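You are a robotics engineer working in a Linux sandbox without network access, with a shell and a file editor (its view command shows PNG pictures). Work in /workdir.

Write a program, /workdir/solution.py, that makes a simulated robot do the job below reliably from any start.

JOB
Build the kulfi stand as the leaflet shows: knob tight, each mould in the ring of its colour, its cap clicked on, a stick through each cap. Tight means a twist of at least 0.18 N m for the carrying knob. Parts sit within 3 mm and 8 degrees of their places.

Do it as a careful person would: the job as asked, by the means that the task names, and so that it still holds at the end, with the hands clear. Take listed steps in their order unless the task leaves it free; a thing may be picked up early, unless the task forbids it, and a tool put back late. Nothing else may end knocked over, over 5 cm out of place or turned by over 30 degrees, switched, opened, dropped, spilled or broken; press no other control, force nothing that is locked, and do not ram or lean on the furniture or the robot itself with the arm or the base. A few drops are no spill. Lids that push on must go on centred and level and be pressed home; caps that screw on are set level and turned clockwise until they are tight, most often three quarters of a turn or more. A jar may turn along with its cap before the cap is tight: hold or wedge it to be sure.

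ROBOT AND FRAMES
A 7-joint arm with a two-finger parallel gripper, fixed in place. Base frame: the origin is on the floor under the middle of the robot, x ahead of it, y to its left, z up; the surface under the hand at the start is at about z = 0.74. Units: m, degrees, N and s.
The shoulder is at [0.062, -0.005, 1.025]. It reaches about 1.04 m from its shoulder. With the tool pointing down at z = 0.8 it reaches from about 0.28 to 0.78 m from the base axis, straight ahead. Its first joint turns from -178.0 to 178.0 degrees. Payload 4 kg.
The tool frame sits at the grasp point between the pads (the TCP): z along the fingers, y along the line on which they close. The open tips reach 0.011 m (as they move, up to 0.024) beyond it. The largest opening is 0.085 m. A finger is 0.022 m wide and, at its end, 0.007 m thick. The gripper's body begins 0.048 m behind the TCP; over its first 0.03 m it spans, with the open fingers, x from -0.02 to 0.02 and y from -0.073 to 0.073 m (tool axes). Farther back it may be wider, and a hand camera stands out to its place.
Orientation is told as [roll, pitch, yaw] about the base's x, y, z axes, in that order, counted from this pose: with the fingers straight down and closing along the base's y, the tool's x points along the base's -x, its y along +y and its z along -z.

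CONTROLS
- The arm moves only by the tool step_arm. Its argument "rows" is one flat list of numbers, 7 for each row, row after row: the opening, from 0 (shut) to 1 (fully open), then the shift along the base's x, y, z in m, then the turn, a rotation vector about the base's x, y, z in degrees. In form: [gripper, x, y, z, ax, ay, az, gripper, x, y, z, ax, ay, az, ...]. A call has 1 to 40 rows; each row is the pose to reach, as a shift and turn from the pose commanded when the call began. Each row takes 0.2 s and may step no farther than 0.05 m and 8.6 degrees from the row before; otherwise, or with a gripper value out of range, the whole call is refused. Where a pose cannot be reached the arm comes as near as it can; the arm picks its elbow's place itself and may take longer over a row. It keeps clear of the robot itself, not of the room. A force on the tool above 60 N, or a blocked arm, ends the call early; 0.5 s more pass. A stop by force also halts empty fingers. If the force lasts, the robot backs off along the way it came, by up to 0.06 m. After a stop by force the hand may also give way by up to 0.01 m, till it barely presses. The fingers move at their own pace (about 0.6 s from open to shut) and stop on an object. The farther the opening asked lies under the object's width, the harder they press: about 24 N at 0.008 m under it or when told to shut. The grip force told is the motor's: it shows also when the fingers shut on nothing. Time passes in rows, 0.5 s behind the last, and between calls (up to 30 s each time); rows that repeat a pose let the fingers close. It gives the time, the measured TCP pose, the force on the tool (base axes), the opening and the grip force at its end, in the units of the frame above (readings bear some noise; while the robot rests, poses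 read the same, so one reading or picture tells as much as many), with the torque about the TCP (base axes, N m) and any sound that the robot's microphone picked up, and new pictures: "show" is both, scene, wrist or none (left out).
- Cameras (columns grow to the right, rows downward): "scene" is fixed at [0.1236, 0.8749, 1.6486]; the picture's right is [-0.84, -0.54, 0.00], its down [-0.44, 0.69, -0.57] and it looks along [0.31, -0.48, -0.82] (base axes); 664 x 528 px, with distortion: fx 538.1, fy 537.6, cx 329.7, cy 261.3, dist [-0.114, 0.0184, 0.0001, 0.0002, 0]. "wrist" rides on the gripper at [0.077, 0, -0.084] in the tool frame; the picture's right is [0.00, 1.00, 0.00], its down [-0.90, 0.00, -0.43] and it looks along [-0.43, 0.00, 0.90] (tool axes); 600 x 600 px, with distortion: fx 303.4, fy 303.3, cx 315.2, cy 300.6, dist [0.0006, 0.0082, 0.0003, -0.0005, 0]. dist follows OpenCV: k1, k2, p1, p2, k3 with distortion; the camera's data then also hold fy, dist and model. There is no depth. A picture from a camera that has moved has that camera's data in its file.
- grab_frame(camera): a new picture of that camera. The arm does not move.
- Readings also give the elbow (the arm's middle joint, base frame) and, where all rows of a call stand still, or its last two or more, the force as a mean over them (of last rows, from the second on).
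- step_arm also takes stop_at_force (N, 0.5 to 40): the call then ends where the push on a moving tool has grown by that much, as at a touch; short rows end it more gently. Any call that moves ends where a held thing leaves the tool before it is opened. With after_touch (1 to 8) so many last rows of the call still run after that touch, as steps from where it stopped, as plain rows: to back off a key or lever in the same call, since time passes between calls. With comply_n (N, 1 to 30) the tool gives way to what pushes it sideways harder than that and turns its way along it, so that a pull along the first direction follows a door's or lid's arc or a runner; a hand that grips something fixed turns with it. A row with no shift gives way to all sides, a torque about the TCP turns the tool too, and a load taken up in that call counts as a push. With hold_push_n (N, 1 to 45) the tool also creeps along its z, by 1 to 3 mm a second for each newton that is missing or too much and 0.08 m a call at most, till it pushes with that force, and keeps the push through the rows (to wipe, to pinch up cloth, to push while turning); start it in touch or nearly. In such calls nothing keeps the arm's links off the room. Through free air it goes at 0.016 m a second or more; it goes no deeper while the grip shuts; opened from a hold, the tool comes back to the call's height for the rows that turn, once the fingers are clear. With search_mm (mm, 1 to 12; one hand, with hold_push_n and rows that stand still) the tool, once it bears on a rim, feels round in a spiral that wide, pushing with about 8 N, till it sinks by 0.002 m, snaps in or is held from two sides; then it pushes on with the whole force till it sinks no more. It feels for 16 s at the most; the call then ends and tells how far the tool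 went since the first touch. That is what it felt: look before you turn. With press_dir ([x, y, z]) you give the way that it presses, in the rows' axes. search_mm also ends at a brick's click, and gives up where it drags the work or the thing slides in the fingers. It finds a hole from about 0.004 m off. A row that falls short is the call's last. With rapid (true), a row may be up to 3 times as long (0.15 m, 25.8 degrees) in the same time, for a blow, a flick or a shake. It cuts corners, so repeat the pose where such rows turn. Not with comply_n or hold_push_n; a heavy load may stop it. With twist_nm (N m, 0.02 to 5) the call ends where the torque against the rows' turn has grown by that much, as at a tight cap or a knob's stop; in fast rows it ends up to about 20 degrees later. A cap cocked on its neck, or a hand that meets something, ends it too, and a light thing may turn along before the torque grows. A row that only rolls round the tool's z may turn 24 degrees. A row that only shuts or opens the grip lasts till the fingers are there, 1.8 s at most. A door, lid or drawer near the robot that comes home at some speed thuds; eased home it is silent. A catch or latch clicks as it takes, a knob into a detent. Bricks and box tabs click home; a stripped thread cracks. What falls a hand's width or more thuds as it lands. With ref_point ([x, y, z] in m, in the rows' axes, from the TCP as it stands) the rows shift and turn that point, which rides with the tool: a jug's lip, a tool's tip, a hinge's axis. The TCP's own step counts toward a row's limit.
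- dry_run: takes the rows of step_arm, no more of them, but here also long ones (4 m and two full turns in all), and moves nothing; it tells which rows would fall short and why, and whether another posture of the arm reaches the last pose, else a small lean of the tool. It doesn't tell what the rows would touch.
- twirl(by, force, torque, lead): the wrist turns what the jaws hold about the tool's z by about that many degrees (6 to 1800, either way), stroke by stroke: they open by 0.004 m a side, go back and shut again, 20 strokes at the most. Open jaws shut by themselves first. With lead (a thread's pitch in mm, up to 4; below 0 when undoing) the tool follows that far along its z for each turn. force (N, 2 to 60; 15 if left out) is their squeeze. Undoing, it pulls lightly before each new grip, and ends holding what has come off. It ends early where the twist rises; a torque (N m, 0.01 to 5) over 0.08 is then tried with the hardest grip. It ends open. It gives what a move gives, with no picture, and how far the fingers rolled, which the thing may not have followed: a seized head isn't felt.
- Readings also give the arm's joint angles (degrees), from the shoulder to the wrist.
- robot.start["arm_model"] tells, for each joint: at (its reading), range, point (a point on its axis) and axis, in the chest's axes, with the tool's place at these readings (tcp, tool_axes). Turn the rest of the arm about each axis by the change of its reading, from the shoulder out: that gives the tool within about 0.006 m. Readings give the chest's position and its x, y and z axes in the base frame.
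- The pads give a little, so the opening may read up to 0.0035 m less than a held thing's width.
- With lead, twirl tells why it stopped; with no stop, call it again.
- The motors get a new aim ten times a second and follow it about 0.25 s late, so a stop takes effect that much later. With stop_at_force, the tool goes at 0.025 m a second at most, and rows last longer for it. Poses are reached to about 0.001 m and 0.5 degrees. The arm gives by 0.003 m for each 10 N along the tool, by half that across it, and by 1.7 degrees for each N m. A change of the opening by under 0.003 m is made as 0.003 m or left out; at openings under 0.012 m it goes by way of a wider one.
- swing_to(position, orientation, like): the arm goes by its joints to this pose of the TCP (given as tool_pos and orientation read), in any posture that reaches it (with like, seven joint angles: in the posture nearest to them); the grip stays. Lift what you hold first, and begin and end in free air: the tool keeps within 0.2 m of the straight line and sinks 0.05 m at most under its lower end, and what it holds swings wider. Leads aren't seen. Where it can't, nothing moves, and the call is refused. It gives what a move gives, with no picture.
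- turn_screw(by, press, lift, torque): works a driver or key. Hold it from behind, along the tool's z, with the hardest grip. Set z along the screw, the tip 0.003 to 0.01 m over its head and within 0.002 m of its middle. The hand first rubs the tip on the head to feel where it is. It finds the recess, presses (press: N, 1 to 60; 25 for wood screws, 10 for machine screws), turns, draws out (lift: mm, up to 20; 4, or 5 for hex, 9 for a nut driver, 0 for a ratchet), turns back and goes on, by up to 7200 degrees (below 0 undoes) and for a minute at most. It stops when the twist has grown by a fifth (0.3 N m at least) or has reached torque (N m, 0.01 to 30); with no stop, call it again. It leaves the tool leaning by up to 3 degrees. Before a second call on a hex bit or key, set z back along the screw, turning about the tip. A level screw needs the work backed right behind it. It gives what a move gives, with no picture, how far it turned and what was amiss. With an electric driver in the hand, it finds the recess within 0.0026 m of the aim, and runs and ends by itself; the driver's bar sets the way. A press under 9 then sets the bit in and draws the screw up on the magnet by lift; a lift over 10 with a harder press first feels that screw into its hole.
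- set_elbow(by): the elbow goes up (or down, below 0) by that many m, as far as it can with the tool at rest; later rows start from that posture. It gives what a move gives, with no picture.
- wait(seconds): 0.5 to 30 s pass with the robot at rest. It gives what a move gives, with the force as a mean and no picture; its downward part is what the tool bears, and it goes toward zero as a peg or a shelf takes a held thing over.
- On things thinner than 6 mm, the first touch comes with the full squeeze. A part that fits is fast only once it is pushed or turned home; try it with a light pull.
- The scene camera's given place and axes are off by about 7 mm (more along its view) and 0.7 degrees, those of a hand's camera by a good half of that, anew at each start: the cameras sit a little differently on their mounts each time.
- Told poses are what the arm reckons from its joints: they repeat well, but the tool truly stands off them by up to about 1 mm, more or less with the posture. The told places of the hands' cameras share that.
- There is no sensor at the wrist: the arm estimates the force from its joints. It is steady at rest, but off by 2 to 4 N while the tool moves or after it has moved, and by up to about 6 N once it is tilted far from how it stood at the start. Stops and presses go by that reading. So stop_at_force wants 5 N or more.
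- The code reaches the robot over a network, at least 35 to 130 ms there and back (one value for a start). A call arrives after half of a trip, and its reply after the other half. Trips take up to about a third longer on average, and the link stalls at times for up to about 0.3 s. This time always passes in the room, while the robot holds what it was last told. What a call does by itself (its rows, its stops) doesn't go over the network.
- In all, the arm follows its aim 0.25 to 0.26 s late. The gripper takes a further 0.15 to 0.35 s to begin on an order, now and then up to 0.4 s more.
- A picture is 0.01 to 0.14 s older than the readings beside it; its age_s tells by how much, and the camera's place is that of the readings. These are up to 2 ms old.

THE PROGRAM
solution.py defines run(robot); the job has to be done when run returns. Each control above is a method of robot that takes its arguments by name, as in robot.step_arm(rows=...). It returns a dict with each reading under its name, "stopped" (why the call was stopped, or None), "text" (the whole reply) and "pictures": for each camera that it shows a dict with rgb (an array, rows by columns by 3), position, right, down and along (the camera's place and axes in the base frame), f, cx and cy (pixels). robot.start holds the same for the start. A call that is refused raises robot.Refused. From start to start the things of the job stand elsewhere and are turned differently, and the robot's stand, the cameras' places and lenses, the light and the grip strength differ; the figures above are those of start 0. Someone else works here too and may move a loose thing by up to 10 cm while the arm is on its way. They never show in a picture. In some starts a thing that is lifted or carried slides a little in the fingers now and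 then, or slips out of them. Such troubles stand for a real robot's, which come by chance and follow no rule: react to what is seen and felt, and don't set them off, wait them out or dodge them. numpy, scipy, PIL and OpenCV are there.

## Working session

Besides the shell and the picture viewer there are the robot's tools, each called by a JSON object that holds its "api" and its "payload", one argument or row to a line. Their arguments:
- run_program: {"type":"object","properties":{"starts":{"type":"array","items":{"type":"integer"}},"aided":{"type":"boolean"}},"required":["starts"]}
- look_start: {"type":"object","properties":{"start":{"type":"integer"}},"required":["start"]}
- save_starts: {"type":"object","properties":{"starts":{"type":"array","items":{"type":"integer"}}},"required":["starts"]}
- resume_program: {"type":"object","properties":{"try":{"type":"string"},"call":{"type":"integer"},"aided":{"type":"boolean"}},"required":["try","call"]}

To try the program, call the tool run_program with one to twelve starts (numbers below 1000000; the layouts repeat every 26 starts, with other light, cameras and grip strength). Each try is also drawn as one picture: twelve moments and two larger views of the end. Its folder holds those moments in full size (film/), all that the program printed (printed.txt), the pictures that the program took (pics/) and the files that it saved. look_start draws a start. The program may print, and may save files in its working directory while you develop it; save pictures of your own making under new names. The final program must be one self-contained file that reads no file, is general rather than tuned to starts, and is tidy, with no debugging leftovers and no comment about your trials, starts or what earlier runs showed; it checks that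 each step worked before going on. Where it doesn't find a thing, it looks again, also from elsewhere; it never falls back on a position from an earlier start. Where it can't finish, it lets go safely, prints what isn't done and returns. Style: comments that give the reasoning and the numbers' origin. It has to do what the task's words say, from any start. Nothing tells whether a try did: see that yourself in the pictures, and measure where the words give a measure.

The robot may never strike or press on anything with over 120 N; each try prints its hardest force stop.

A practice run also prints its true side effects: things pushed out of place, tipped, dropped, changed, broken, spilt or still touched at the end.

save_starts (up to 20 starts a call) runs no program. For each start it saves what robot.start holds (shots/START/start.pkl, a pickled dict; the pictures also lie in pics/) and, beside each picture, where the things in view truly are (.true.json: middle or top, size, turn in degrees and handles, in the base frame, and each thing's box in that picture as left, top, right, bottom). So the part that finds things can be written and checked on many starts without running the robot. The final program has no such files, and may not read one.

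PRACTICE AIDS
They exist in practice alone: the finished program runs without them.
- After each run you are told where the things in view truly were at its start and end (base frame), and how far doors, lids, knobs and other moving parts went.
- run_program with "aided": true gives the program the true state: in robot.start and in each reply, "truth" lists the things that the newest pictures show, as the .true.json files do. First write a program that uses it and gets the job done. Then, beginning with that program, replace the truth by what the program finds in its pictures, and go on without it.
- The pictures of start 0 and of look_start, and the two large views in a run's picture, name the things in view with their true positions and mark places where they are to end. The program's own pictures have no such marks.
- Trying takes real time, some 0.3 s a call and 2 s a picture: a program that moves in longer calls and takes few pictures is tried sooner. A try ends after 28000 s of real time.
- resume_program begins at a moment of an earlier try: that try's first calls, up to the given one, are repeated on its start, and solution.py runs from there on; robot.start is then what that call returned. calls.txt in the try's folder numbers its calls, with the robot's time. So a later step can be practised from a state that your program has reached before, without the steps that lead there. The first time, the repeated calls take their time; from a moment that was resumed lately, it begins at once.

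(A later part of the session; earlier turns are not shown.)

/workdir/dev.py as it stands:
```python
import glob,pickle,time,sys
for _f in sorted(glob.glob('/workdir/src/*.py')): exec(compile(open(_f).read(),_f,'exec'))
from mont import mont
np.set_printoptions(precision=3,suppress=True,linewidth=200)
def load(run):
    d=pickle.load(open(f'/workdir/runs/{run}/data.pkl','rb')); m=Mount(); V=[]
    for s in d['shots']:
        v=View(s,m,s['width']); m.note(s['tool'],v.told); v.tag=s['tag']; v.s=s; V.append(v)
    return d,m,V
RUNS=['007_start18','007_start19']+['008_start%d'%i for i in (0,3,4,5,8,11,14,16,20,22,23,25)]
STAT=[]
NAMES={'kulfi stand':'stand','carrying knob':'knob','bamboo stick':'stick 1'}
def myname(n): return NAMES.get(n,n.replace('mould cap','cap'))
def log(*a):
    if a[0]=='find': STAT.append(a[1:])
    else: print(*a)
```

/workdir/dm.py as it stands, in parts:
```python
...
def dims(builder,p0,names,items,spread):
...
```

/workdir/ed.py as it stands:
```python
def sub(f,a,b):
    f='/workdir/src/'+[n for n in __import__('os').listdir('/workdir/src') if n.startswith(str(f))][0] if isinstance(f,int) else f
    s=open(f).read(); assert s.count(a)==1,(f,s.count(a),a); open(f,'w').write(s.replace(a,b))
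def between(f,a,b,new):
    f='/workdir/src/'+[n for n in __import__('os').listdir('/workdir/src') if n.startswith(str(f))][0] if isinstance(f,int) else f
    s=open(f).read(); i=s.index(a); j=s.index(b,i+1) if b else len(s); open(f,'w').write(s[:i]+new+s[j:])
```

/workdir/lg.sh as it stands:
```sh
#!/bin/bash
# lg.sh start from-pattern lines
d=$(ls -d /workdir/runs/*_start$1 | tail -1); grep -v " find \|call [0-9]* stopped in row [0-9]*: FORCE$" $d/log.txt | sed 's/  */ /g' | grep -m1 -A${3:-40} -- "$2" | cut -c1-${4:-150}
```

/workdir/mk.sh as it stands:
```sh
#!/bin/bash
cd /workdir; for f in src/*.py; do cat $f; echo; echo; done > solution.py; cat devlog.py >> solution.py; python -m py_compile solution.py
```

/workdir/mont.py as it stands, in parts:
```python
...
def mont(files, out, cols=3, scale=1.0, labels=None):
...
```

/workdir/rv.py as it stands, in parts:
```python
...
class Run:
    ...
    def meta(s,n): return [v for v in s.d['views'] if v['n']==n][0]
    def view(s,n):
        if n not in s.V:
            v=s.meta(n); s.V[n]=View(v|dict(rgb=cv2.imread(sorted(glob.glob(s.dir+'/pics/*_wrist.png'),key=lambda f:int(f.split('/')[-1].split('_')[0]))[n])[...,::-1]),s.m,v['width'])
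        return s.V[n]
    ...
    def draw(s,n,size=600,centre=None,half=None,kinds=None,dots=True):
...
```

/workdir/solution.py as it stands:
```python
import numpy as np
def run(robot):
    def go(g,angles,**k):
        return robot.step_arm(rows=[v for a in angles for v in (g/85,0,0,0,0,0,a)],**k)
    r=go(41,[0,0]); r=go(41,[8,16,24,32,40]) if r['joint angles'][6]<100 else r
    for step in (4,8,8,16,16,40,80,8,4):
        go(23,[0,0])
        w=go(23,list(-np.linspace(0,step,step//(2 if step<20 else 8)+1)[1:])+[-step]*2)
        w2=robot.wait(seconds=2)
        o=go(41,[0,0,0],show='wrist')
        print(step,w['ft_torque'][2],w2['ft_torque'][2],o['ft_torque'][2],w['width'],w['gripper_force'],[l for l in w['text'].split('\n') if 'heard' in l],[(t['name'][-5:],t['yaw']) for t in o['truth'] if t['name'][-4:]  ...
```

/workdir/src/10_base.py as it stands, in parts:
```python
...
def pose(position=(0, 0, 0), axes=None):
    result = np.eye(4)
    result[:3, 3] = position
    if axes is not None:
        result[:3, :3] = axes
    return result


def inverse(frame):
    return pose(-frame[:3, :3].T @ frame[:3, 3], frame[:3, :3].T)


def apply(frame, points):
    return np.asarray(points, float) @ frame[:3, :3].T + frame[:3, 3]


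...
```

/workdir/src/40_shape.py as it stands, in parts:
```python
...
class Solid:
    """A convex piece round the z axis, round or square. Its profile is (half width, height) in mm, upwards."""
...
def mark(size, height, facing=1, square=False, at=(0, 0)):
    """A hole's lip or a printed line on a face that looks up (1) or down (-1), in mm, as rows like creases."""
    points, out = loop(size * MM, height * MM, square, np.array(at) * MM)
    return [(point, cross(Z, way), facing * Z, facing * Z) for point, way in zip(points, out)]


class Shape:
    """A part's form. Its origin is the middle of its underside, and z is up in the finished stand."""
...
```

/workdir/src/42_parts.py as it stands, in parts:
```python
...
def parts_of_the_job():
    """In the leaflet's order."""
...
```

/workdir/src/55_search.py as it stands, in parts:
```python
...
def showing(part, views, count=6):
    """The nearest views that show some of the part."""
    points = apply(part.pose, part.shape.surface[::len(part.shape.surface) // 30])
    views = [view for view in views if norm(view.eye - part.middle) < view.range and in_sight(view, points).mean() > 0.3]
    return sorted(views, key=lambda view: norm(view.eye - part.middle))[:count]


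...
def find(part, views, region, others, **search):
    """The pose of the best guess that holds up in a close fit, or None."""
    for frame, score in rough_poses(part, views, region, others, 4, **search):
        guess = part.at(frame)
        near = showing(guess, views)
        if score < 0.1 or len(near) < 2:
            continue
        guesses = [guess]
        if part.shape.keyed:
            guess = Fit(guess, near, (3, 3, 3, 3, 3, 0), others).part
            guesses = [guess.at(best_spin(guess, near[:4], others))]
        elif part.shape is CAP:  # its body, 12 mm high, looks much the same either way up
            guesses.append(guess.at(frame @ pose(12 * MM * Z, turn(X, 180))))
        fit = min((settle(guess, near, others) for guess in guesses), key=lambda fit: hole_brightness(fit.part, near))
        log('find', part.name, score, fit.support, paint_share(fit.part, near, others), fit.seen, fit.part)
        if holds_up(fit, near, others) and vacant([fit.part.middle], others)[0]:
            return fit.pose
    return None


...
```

```bash
cd /workdir && ./lg.sh 2 "== stick for the red" 40 170 | sed "s/'//g" | grep -v "close pic\|stand pic\|File\|\^\|self\."; grep -h "aim off" runs/013_start[12]/log.txt | awk '$4>2' | cut -c1-60; grep -h -B1 -A1 "heard" runs/013_start[12]/log.txt | sed 's/  */ /g' | cut -c1-90; cat rv.py; cat mont.py
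```

```text
 849.5 == stick for the red cap final cost 0.5 slant 0 w 5/19 tcp [ 0. 0. 120.] call 361
 863.8 at grasp [-0.11 -0.81 -0.81] F [1.1 1.4 1.7]
 865.2 closed 5.5 35.3 F [1.1 1.5 1.9]
 874.2 aim off 1.06 4.67 F [ 2. 0.6 -0.7]
 874.2 SETBACK the arm stopped short (None) F [ 2. 0.6 -0.7]
 876.0 held pic 92 [ 0.4 -0.1 0.1 0.1 -0.1 0. ] sup 0.91/0.91 seen 0.6 err [-0.4 0.5 -0.3] tilt 0.2/0
 877.4 aim off 0.56 4.67 F [ 1. 0.1 -0.3]
 877.4 SETBACK the arm stopped short (None) F [ 1. 0.1 -0.3]
 879.1 held pic 93 [ 0.4 -0.1 0.1 0.2 -0.1 0. ] sup 0.91/0.91 seen 0.6 err [-0.1 0.6 -0.2] tilt 0.3/0
 884.8 held pic 94 [ 0.5 -0.2 0. 0.3 0.1 0. ] sup 0.73/0.74 seen 0.6 err [-0.1 -0.3 -0.3] tilt 0.3/0
 888.6 lowered -4.0 [ 0.33 0.24 -0.27] F [0. 0.6 1.4]
 891.7 == stick for the red cap final cost 0.4 slant 0 w 5/19 tcp [ 0. 0. 120.] call 382
 897.5 SETBACK something has been moved F [-1.2 2.2 0.2]
 897.5 around stick for the red cap F [-1.2 2.2 0.2]
 911.4 == stick for the red cap final cost 3.6 slant 60 w 5/19 tcp [-23. 0. 117.] call 397
 922.4 at grasp [-0.32 -0.52 0.33] F [0.9 0.1 2.4]
 923.9 closed 5.5 35.6 F [-0.3 3. 2.5]
 934.7 aim off 0.59 4.67 F [-0.6 3.8 0.4]
 934.7 SETBACK the arm stopped short (None) F [-0.6 3.8 0.4]
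 935.6 Traceback (most recent call last):
 try: _run(robot)
 Builder(robot).build()
 raise Setback(f"the {part.name} could not be put in")
<run_path>.Setback: the stick for the red cap could not be put in

 935.6 END calls 407 pics 102 cpu 110
 649.3    aim off 22.29 0.73 F [-0.3 -0.8  1.1]
 695.3    aim off 20.12 0.72 F [ 0.9 -0.2  0.9]
 743.6    aim off 18.16 0.67 F [ 0.  -0.8  1.7]
 793.4    aim off 15.61 0.74 F [ 0.7 -1.7 -1.3]
 930.1    aim off 2.16 0.0 F [ 0.3 -0.7 -0.6]
 636.7    aim off 24.11 0.95 F [ 0.5  2.6 -0.2]
 682.3    aim off 20.63 0.86 F [1.5 0.  1. ]
 729.9    aim off 18.64 0.64 F [0.6 1.4 0.9]
 777.5    aim off 18.75 0.92 F [0.9 2.3 0.3]
 629.0 z 115.5 F [-1.4 -1. 11.2] T [-0.16 -0.06 0.01] w 14.1 0.8
 630.8 call 244 heard: snap
 630.8 z 113.3 F [-3.8 -2.4 19.9] T [-0.23 0.03 0.03] w 14.1 -1.4
--
 676.4 z 115.1 F [-2.2 -0.6 9.6] T [-0.2 0.04 0.14] w 14.8 0.4
 678.2 call 269 heard: snap
 678.2 z 113.3 F [-6.7 -2.8 20.5] T [-0.18 0.12 0.09] w 14.8 -1.4
--
 725.1 z 114.3 F [-3.7 -2.7 19.9] T [-0.13 0.15 0.17] w 14.1 -1.2
 726.9 call 295 heard: snap
 726.9 z 113.2 F [-6. -4.5 29. ] T [-0.21 0.32 0.17] w 14.1 -2.3
--
 772.1 z 115.5 F [-1.5 -1.6 10.8] T [-0.02 0.19 0.04] w 14.8 -0.7
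 773.9 call 319 heard: snap
 773.9 z 114.2 F [-6.6 -2.3 20.1] T [-0.06 0.28 0.03] w 14.8 -2.0
--
 618.8 z 114.7 F [-3. 0.6 19.5] T [-0.16 0.11 -0.15] w 14.8 0.2
 620.5 call 244 heard: snap
 620.5 z 113.5 F [-7.9 -2.2 29. ] T [-0.17 0.33 -0.09] w 14.8 -1.0
--
 663.8 z 115.9 F [0.4 0.6 9.8] T [-0.18 0.18 -0.04] w 14.8 0.6
 665.5 call 268 heard: snap
 665.5 z 114.8 F [-4.3 0.7 19.9] T [-0.37 0.19 0. ] w 14.8 -0.5
--
 710.7 z 115.3 F [-3.3 1.4 20.1] T [-0.24 -0.07 0.03] w 13.9 -0.1
 712.4 call 294 heard: snap
 712.4 z 113.5 F [-7.3 -1.2 30.1] T [-0.22 0.1 0.07] w 13.9 -1.9
--
 759.6 z 115.8 F [-5.4 -0.5 19.2] T [0.05 0.07 0.05] w 14.8 -0.0
 761.3 call 319 heard: snap
 761.3 z 114.4 F [-9.8 -1.4 29.9] T [-0.04 0.23 0.04] w 14.8 -1.4
from dev import *
from t2 import overlay
class Run:
    def __init__(s,name):
        s.dir=sorted(glob.glob(f'/workdir/runs/{name}' if '_' in name else f'/workdir/runs/*_start{name}'))[-1]; s.d=d=pickle.load(open(s.dir+'/dev.pkl','rb')); s.m=Mount(); s.m.__dict__.update(d['mount']); s.K=Kinematics(d['start']); s.V={}
    def meta(s,n): return [v for v in s.d['views'] if v['n']==n][0]
    def view(s,n):
        if n not in s.V:
            v=s.meta(n); s.V[n]=View(v|dict(rgb=cv2.imread(sorted(glob.glob(s.dir+'/pics/*_wrist.png'),key=lambda f:int(f.split('/')[-1].split('_')[0]))[n])[...,::-1]),s.m,v['width'])
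        return s.V[n]
    def scene(s,n):
        v=s.meta(n); S=Scene()
        for p,T in zip(S.parts,v['poses']): p.pose=T
        S.built=[p for nm in v['built'] for p in S.parts if p.name==nm]; S.holders=[Part('holder',HOLDER).at(T) for T in v['holders']]
        g=s.d['ground']
        if g: G=Ground.__new__(Ground); G.__dict__.update(g); G.region=Region(g['region']['frame'],g['region']['half']); S.ground=G
        S.area=Region(s.d['area']['frame'],s.d['area']['half']); S.by={p.name:p for p in S.parts}; return S
    def draw(s,n,size=600,centre=None,half=None,kinds=None,dots=True):
        v=s.view(n); by={p.name:p for p in parts_of_the_job()}; sn=[x for x in s.d['snaps'] if x[1]==n and (kinds is None or x[0] in kinds)]
        if half is None: c,h=np.array([300,300.]),300
        else:
            c3=apply(sn[-1][3],by[sn[-1][2]].shape.middle if centre is None else np.array(centre)*MM); c=v.project(c3); h=half*MM*v.focal[0]/norm(c3-v.eye)
        k=size/2/h; M=np.array([[k,0,size/2-k*c[0]],[0,k,size/2-k*c[1]]]); im=cv2.warpAffine(v.rgb[...,::-1].copy(),M,(size,size),flags=cv2.INTER_CUBIC)
        im=cv2.convertScaleAbs(im,alpha=235/max(np.percentile(im,97),30))
        for j,(kind,_,name,T) in enumerate(sn if dots else []):
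            p,a=by[name].shape.edges(apply(inverse(T),v.eye))
            for q in v.project(apply(T,p))*k+M[:,2]:
                if np.isfinite(q).all() and abs(q).max()<9999: cv2.circle(im,(int(q[0]*16),int(q[1]*16)),16,(255,0,255) if kind=='held' else (0,255,0),-1,cv2.LINE_AA,4)
        cv2.putText(im,str(n),(5,20),0,.6,(0,255,255),2); return im
if __name__=='__main__':
    R=Run(sys.argv[1]); ns=sys.argv[2:]; mont([R.draw(int(n),600 if len(ns)<3 else 480) for n in ns],'v/a.png',min(3,len(ns)))
import cv2, numpy as np, sys
def mont(files, out, cols=3, scale=1.0, labels=None):
    ims=[cv2.imread(f) if isinstance(f,str) else f for f in files]
    h=max(i.shape[0] for i in ims); w=max(i.shape[1] for i in ims)
    rows=(len(ims)+cols-1)//cols
    M=np.zeros((rows*h,cols*w,3),np.uint8)
    for k,i in enumerate(ims):
        r,c=divmod(k,cols); M[r*h:r*h+i.shape[0],c*w:c*w+i.shape[1]]=i
        if labels: cv2.putText(M,str(labels[k]),(c*w+5,r*h+22),0,0.7,(0,255,255),2)
    if scale!=1: M=cv2.resize(M,None,fx=scale,fy=scale,interpolation=cv2.INTER_AREA if scale<1 else cv2.INTER_CUBIC)
    cv2.imwrite(out,M)
if __name__=='__main__':
    mont(sys.argv[4:],sys.argv[1],int(sys.argv[2]),float(sys.argv[3]),[f.split('/')[-1][:-4] for f in sys.argv[4:]])
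```

```bash
cd /workdir && export OMP_NUM_THREADS=1 OPENBLAS_NUM_THREADS=1 && python - <<'EOF'
from ed import *
between(10,'def inverse(frame)','def apply(','''def inverse(frame):
    return np.linalg.inv(frame)


''')
EOF
./mk.sh; cat dev.py | head -30; python - <<'EOF'
from rv import *
R=Run('013_start1')
def crop(n):
    im=R.draw(n,1800); return im[450:1450,700:1200]
mont([crop(n) for n in (82,83,92,93)],'v/a.png',4,0.8)
EOF
```

```text
import glob,pickle,time,sys
for _f in sorted(glob.glob('/workdir/src/*.py')): exec(compile(open(_f).read(),_f,'exec'))
from mont import mont
np.set_printoptions(precision=3,suppress=True,linewidth=200)
def load(run):
    d=pickle.load(open(f'/workdir/runs/{run}/data.pkl','rb')); m=Mount(); V=[]
    for s in d['shots']:
        v=View(s,m,s['width']); m.note(s['tool'],v.told); v.tag=s['tag']; v.s=s; V.append(v)
    return d,m,V
RUNS=['007_start18','007_start19']+['008_start%d'%i for i in (0,3,4,5,8,11,14,16,20,22,23,25)]
STAT=[]
NAMES={'kulfi stand':'stand','carrying knob':'knob','bamboo stick':'stick 1'}
def myname(n): return NAMES.get(n,n.replace('mould cap','cap'))
def log(*a):
    if a[0]=='find': STAT.append(a[1:])
    else: print(*a)
```

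View /workdir/v/a.png

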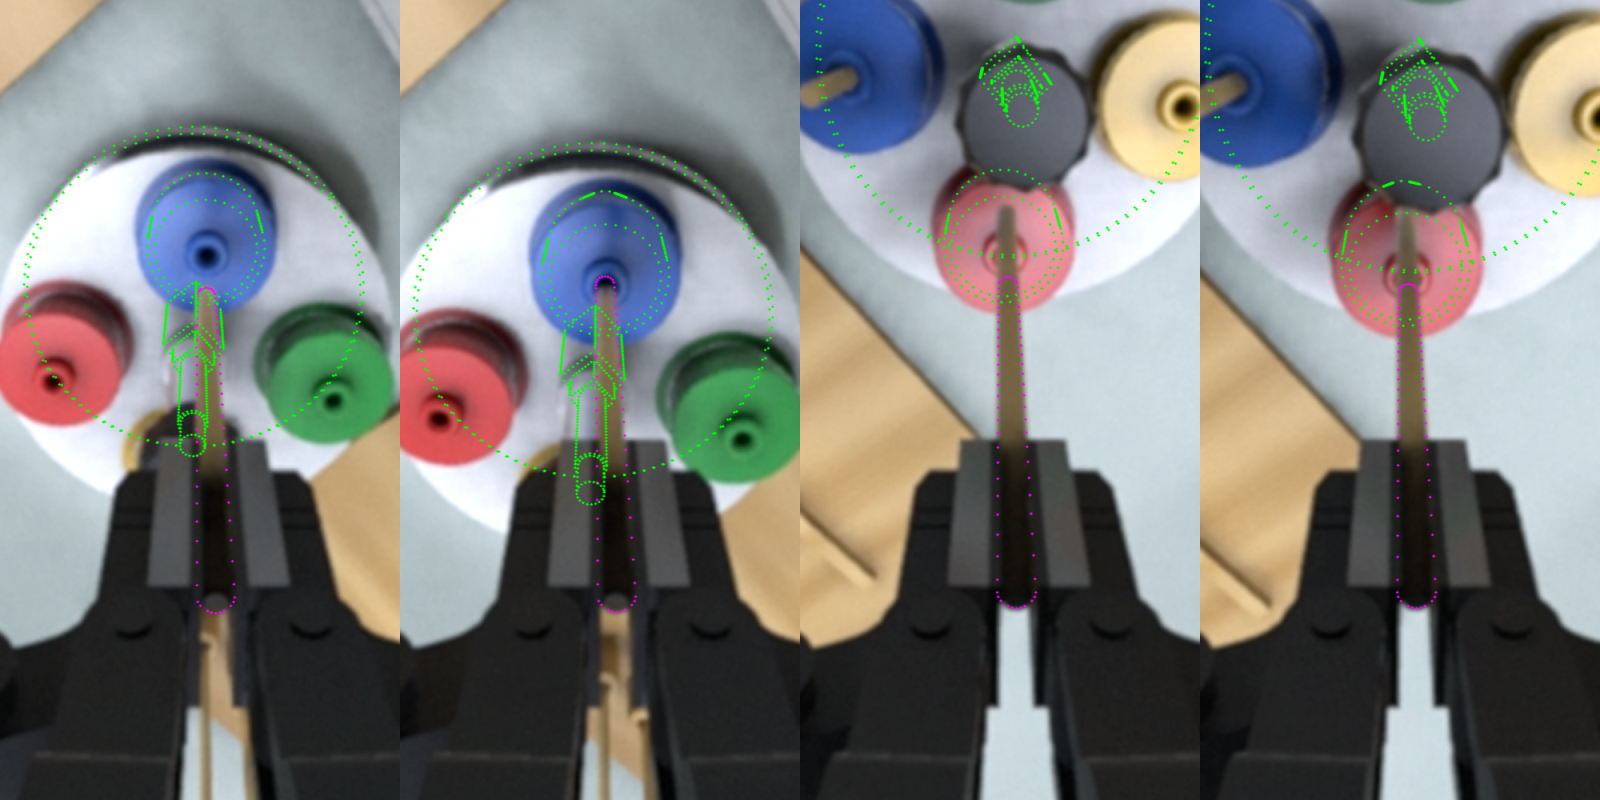

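```bash
cd /workdir && export OMP_NUM_THREADS=1 OPENBLAS_NUM_THREADS=1 && cat dm.py; python - <<'EOF'
from rv import *
R=Run('013_start1')
L=[(61,['close'],34),(63,['held'],36),(64,['placed'],34),(41,['close'],50)]
mont([R.draw(n,400,half=h,kinds=k,dots=d) for d in (False,True) for n,k,h in L],'v/a.png',4)
EOF
```

```text
from rv import *
from t2 import *
def dims(builder,p0,names,items,spread):
    p=np.array(p0,float)
    for it in range(6):
        S=builder(*p); alt=[builder(*(p+1e-4*e)) for e in np.eye(len(p))]
        rows=[];res=[];sup=[]
        for k,I in enumerate(items):
            f=Fit(Part('',S).at(I[0]),I[1],spread,I[2]); I[0]=f.pose; sup.append(f.support)
            for v in I[1]:
                M=Match.of_part(f.part,v,2 if it<3 else 1.5,I[2])
                if len(M.local)==0: continue
                eye=apply(inverse(f.pose),v.eye); w=M.trust(f.pose,3 if it<3 else 2); r=M.misses(f.pose)
                J=np.zeros((len(r),len(p)+6*len(items)))
                for j,A in enumerate(alt):
                    l=A.edges(eye)[0]; dd,ii=cKDTree(l).query(M.local); q=np.where(dd[:,None]<1e-6,l[ii],M.local)
                    J[:,j]=((v.project(apply(f.pose,q))-M.pixels)*M.normals).sum(1)/1e-4
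                an=pose(f.part.middle)
                for j in range(6): J[:,len(p)+6*k+j]=(M.misses(an@small_pose(np.eye(6)[j]*1e-3*spread[j])@inverse(an)@f.pose)-r)/1e-3
                rows.append(np.nan_to_num(J*w[:,None])); res.append(r*w)
        J=np.vstack(rows); r=np.concatenate(res); C=np.linalg.inv(J.T@J+np.eye(J.shape[1])*0.3)
        p-=(C@J.T@r)[:len(p)]
    print(' '.join(f'{n}={x:.2f}({s:.2f})' for n,x,s in zip(names.split(),p,np.sqrt(np.diag(C)))),'sup',np.round(sup,2))
    print('   z',[round(I[0][2,3]*1e3,1) for I in items])
    return builder(*p)
D={}
for r in CAL:
    d,m,V=load(r); m.correction=small_pose(CAL[r]); D[r]=(d,V[:30] if '19' in r else V[:38])
def items(*names,far=0.3):
    out=[]
    for d,V in D.values():
        P=[Part(t['name'],shape_of(t['name'])).at(tpose(t)) for t in d['truth'] if t['tilt'] in(0,180)]
        for p in P:
            if any(p.name.endswith(n) for n in names):
                vs=[v for v in V if norm(v.eye-p.middle)<far and in_sight(v,p.middle[None])[0]]
                if len(vs)>2: out.append([p.pose,vs,[o for o in P if o is not p]])
    return out
def run_items(run,name,ns,tn):
    R=Run(run); t=[t for n in range(1,11) for t in R.meta(n)['truth'] if t['name']==name][0]
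    p=Part('',shape_of(name)).at(tpose(t))
    return [p.pose,showing(p,[R.view(n) for n in range(1,11)],4)+[R.view(n) for n in ns],[]]
```

View /workdir/v/a.png

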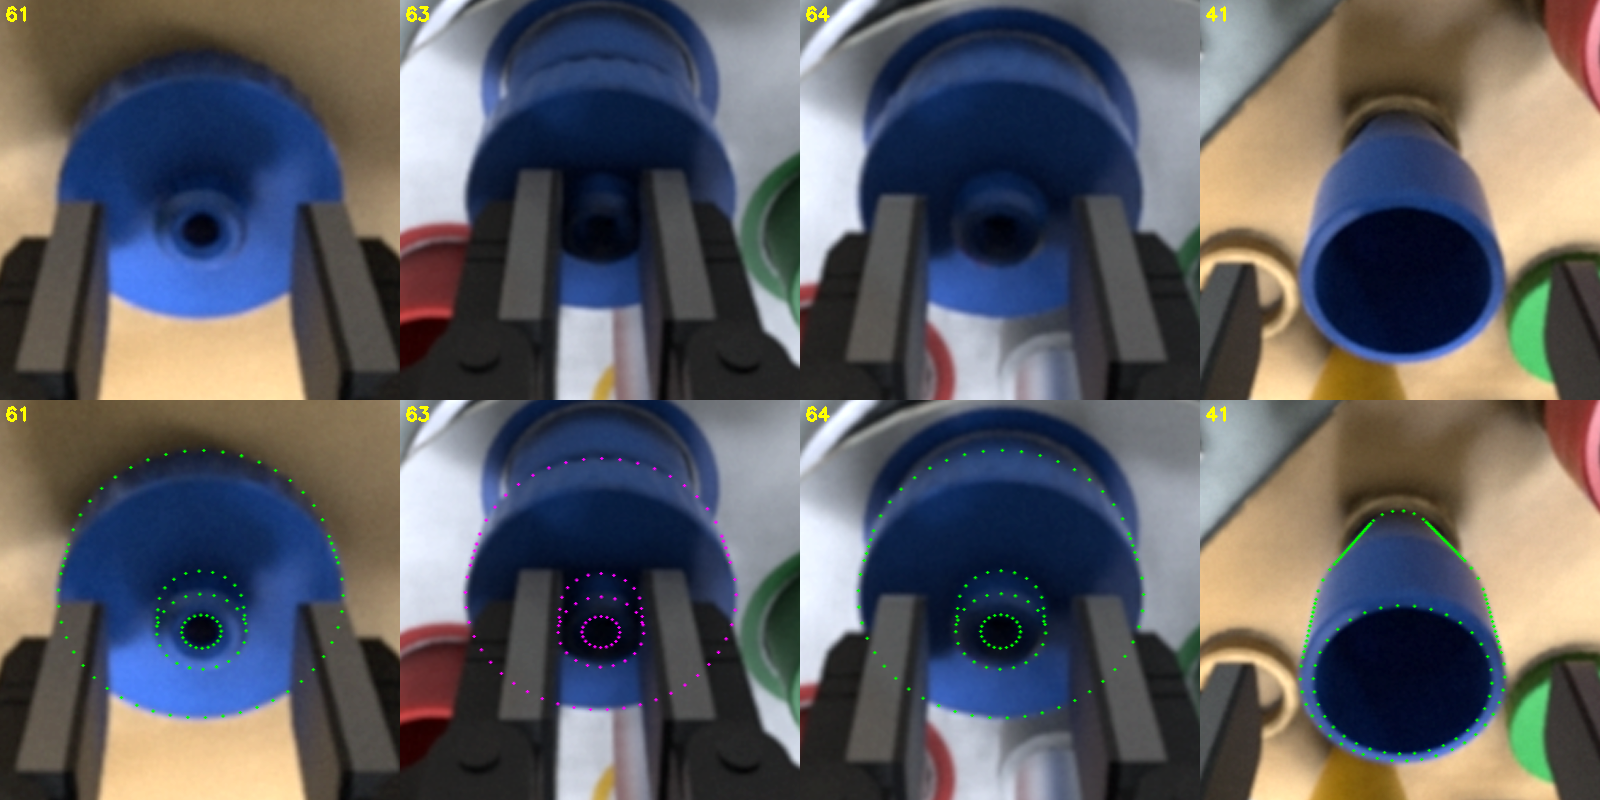

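```bash
cd /workdir && export OMP_NUM_THREADS=1 OPENBLAS_NUM_THREADS=1 && cat > t25.py <<'EOF'
from dm import *
def close_items(word,runs=('013_start1','013_start2')):
    out=[]
    for r in runs:
        R=Run(r); by={p.name:p for p in parts_of_the_job()}
        for name in {s[2] for s in R.d['snaps'] if s[0]=='close' and s[2].endswith(word) and 'stick' not in s[2]}:
            sn=[s for s in R.d['snaps'] if s[0]=='close' and s[2]==name][-2:]
            p=by[name].at(sn[-1][3])
            if p.tilt>0.1: continue
            p.pose[2,3]=round(p.pose[2,3],2)
            out.append([p.pose,showing(p,[R.view(n) for n in range(1,11)],3)+[R.view(s[1]) for s in sn],[]])
    return out
dims(lambda a,b,h,c,k,f,g,gh:Shape([Solid((a,0),(b,h)),Solid((c,h),(c,k))],[mark(f,k),mark(g,gh)]),(23.7,23.5,12,7.1,19.2,5,3.15,18),'a b h c k f g gh',close_items('cap'),(1,1,0,0,0,0))
dims(lambda a,b,h,c,k,f:Shape([Solid((a,0),(b,h),(c,k))],[mark(f,k)]),(10.8,20.5,44,20.2,72,17.8),'a b h c k f',close_items('mould'),(1,1,0,0,0,0))
EOF
python t25.py
```

```text
a=23.44(0.02) b=23.73(0.01) h=11.23(0.03) c=7.48(0.01) k=19.04(0.04) f=4.63(0.03) g=3.15(1.83) gh=18.00(1.83) sup [0.58 0.62 0.6  0.59 0.67 0.69 0.66 0.68]
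   z [np.float64(740.0), np.float64(750.0), np.float64(750.0), np.float64(750.0), np.float64(740.0), np.float64(750.0), np.float64(750.0), np.float64(750.0)]
a=10.85(0.02) b=20.26(0.02) h=43.33(0.16) c=20.29(0.01) k=72.08(0.02) f=17.53(0.01) sup [0.76 0.75 0.8  0.68 0.81 0.79 0.85 0.76]
   z [np.float64(750.0), np.float64(750.0), np.float64(750.0), np.float64(750.0), np.float64(750.0), np.float64(750.0), np.float64(750.0), np.float64(750.0)]
```

```bash
cd /workdir && export OMP_NUM_THREADS=1 OPENBLAS_NUM_THREADS=1 && python - <<'EOF'
exec(open('t25.py').read().split('dims(lambda')[0])
it=close_items('cap')
dims(lambda a,b,h,c,k,f:Shape([Solid((a,0),(b,h)),Solid((c,h),(c,k))],[mark(f,k-.35)]),(23.7,23.5,12,7.1,19.2,3.15),'a b h c k g',it,(1,1,0,0,0,0))
dims(lambda a,b,h,c,k,f,t:Shape([Solid((a,0),(b,h-.8),(t,h)),Solid((c,h),(c,k))],[mark(f,k),mark(t,h)]),(23.7,23.7,11.5,7.4,19.2,4.6,23.2),'a b h c k f t',it,(1,1,0,0,0,0))
R=Run('013_start1'); print([t for t in R.meta(1)['truth'] if 'cap' in t['name']][:1],[t['size'] for n in range(1,10) for t in R.meta(n)['truth'] if t['name']=='red mould'][:1])
R2=Run('013_start2')
L=[(r,s[1]) for r in (R,R2) for s in r.d['snaps'] if s[0]=='close' and s[2] in('red cap','yellow cap')][1::2]
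mont([r.draw(n,400,half=30,kinds=['close'],dots=False) for r,n in L],'v/a.png',4)
EOF
```

```text
a=23.45(0.02) b=23.73(0.01) h=11.21(0.03) c=7.47(0.01) k=18.81(0.03) g=3.10(0.01) sup [0.69 0.65 0.66 0.71 0.74 0.73 0.74 0.77]
   z [np.float64(750.0), np.float64(740.0), np.float64(750.0), np.float64(750.0), np.float64(750.0), np.float64(740.0), np.float64(750.0), np.float64(750.0)]
a=23.48(0.02) b=23.73(0.03) h=11.18(0.03) c=7.45(0.02) k=20.07(0.05) f=4.21(0.02) t=23.68(0.01) sup [0.67 0.63 0.65 0.69 0.73 0.73 0.73 0.76]
   z [np.float64(750.0), np.float64(740.0), np.float64(750.0), np.float64(750.0), np.float64(750.0), np.float64(740.0), np.float64(750.0), np.float64(750.0)]
[{'name': 'red mould cap', 'centre': [0.598, 0.051, 0.76], 'size': [0.048, 0.048, 0.02], 'yaw': -179.0, 'tilt': 0, 'foot_top_z': [0.75, 0.77]}] [[0.041, 0.041, 0.072]]
```

View /workdir/v/a.png

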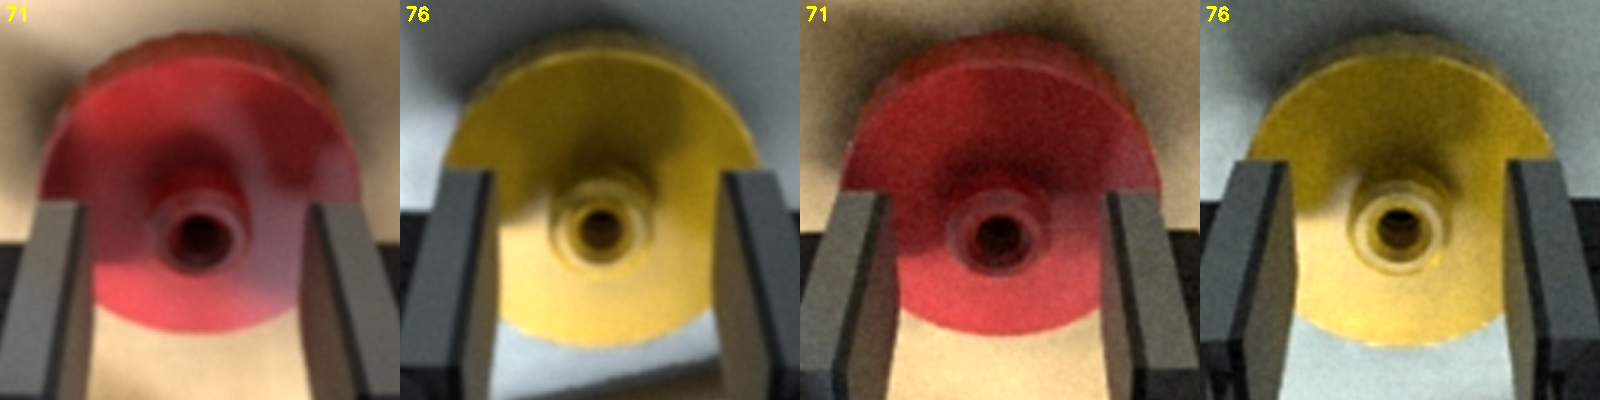

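```bash
cd /workdir && python - <<'EOF'
from ed import *
between(42,'MOULD = ','STICK = ','''MOULD = Shape([Solid((10.85, 0), (20.3, 43.5), (20.3, 72))], [mark(17.55, 72)])
CAP = Shape([Solid((23.45, 0), (23.75, 11.2)), Solid((7.45, 11.2), (7.45, 18.8))],
            [mark(3.1, 18.5), mark(3.1, 0, -1), mark(21, 0, -1)])
''')
sub(55,'''its body, 12 mm high, looks much the same either way up
            guesses.append(guess.at(frame @ pose(12 * MM * Z''','''its body, 11 mm high, looks much the same either way up
            guesses.append(guess.at(frame @ pose(11 * MM * Z''')
EOF
sed -n 1,121p src/46_maps.py; grep -h "closed" runs/013_start2/log.txt | awk '{printf "%s/%s ", $3,$4}'
```

```text
# ---------------------------------------------------------------- maps made from a picture

# Hue (degrees), saturation and value of each paint, once the table's grey has been scaled to 1.
PAINTS = {"red": ((-15, 18), (0.3, 2), (0.1, 9)), "green": ((95, 150), (0.24, 2), (0.08, 9)),
          "blue": ((205, 245), (0.3, 2), (0.1, 9)), "yellow": ((30, 62), (0.25, 2), (0.15, 9)),
          "wood": ((22, 50), (0.24, 0.72), (0.3, 9)), "slate": ((195, 232), (0.11, 0.3), (0.25, 1.1)),
          "black": ((-60, 300), (0, 0.4), (0, 0.5)), "grey": ((-60, 300), (0, 0.2), (0.5, 9))}
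EDGE_WAYS = 8  # directions that edges are sorted into


def cached(make):
    """Keeps a map that is made from a view with that view."""
    def lookup(view, *arguments):
        key = (make.__name__, *arguments)
        if key not in view.maps:
            view.maps[key] = make(view, *arguments)
        return view.maps[key]
    return lookup


@cached
def smooth(view):
    return cv2.GaussianBlur(view.rgb.astype(np.float32), (0, 0), 0.6)


@cached
def open_sight(view):
    """1 where the picture is not covered by the hand."""
    free = np.zeros(view.rgb.shape[:2], np.uint8)
    free[1:-1, 1:-1] = 1
    if view.mount is not None:
        free[500:] = 0  # the palm
        hand = hand_at(view.width)
        for corners in hand.corners[:hand.fingers]:
            local = apply(inverse(view.mount.true), corners)
            pixels = local[:, :2] / np.maximum(local[:, 2:], 5 * MM) * view.focal + view.centre
            cv2.fillConvexPoly(free, cv2.convexHull(pixels.astype(np.int32)), 0)
    return cv2.erode(blanked(free, view, view.masked), np.ones((11, 11), np.uint8))


def blanked(mask, view, parts):
    mask = mask.copy()
    for part, solid in ((part, solid) for part in parts for solid in part.shape.solids):
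        outline = view.project(apply(part.pose, solid.surface))
        outline = outline[np.isfinite(outline).all(1)]
        if len(outline):
            cv2.fillConvexPoly(mask, cv2.convexHull(outline.astype(np.int32)), 0)
    return mask


def in_sight(view, points, blockers=()):
    """Which points the view shows, past the hand and past the given parts."""
    seen = sample(open_sight(view), view.project(points)) > 0
    eye, middle = view.eye, points.mean(0)
    spread = norm(points - middle).max()
    for other in [*blockers, *view.hidden_by]:
        share = np.clip((other.middle - eye) @ (middle - eye) / norm(middle - eye) ** 2, 0, 1)
        if seen.any() and norm(eye + share * (middle - eye) - other.middle) < spread + other.shape.bound:
            back = inverse(other.pose)
            seen &= other.shape.crossing(apply(back, eye), apply(back, points), 0.5 * MM) > 0.985
    return seen


def table_grey(views):
    """The table's colour: it is the greenest of the large grey things."""
    pixels = np.vstack([cv2.blur(view.rgb.astype(float), (7, 7))[::4, ::4].reshape(-1, 3) for view in views])
    greys = pixels[(np.ptp(pixels, axis=1) < 0.22 * pixels.max(1)) & (pixels.max(1) > 70)]
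    tints = greys / greys[:, 1:2]
    table = np.argsort(tints @ [0.7, 0, 0.3])[:len(greys) * 3 // 10]
    return np.median(greys[table, 1]) * np.median(tints[table], axis=0)


def balanced(view):
    """The picture, scaled so that the table is 1 in each colour."""
    return smooth(view) / np.float32(table_grey([view]) if view.mount is None else view.mount.grey)


@cached
def hues(view):
    hsv = cv2.cvtColor(balanced(view) * np.float32([0.98, 1.05, 1.03]), cv2.COLOR_RGB2HSV)  # its tint put back
    hsv[..., 0] = (hsv[..., 0] + 60) % 360 - 60
    return hsv


@cached
def edge_ways(view):
    """For each pixel on an edge, the direction across it in steps of 180 / EDGE_WAYS degrees; elsewhere NaN."""
    soft = cv2.GaussianBlur(smooth(view), (0, 0), 0.6)
    dx, dy = cv2.Sobel(soft, cv2.CV_32F, 1, 0), cv2.Sobel(soft, cv2.CV_32F, 0, 1)
    edges = cv2.Canny(dx.astype(np.int16), dy.astype(np.int16), 20, 36, L2gradient=True) > 0
    double = np.arctan2(2 * (dx * dy).sum(2), (dx * dx - dy * dy).sum(2))
    return np.where(edges, double * EDGE_WAYS / (2 * np.pi), np.nan).astype(np.float16)


@cached
def edge_gaps(view):
    """For each direction, the distance to the nearest edge of that direction, in quarter pixels."""
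    ways = edge_ways(view).astype(np.float32)
    return np.array([np.minimum(4 * gaps(np.abs(wrap(ways - way, EDGE_WAYS)) < 0.9), 255)
                     for way in range(EDGE_WAYS)], np.uint8)


def gaps(mask):
    return np.minimum(cv2.distanceTransform(np.uint8(~mask), cv2.DIST_L2, 5), 120)


def painted(view, paint):
    if paint == "edge":
        return np.isfinite(edge_ways(view))
    hsv = hues(view)
    mask = cv2.inRange(hsv, *np.array(PAINTS[paint], float).T) > 0
    if paint == "yellow":  # wood is duller and redder; glare dulls the yellow, but leaves its hue
        mask &= hsv[..., 1] + 0.04 * (hsv[..., 0] - 34) > 0.78
    return cv2.medianBlur(np.uint8(mask), 3) > 0


@cached
def paint_gaps(view, paint):
    """Pixels to the nearest of that paint; within it, less than zero by the way to its border."""
    mask = painted(view, paint)
    return np.int8(np.round(gaps(mask) - gaps(~mask)))
28.1/35.3 26.1/33.0 16.8/31.9 33.9/35.9 39.7/37.4 40.9/34.0 41.2/34.8 39.7/37.4 14.8/37.7 14.8/37.9 13.9/34.4 14.8/36.5 5.5/35.6 5.5/35.1 5.5/35.3 5.5/35.6 
```

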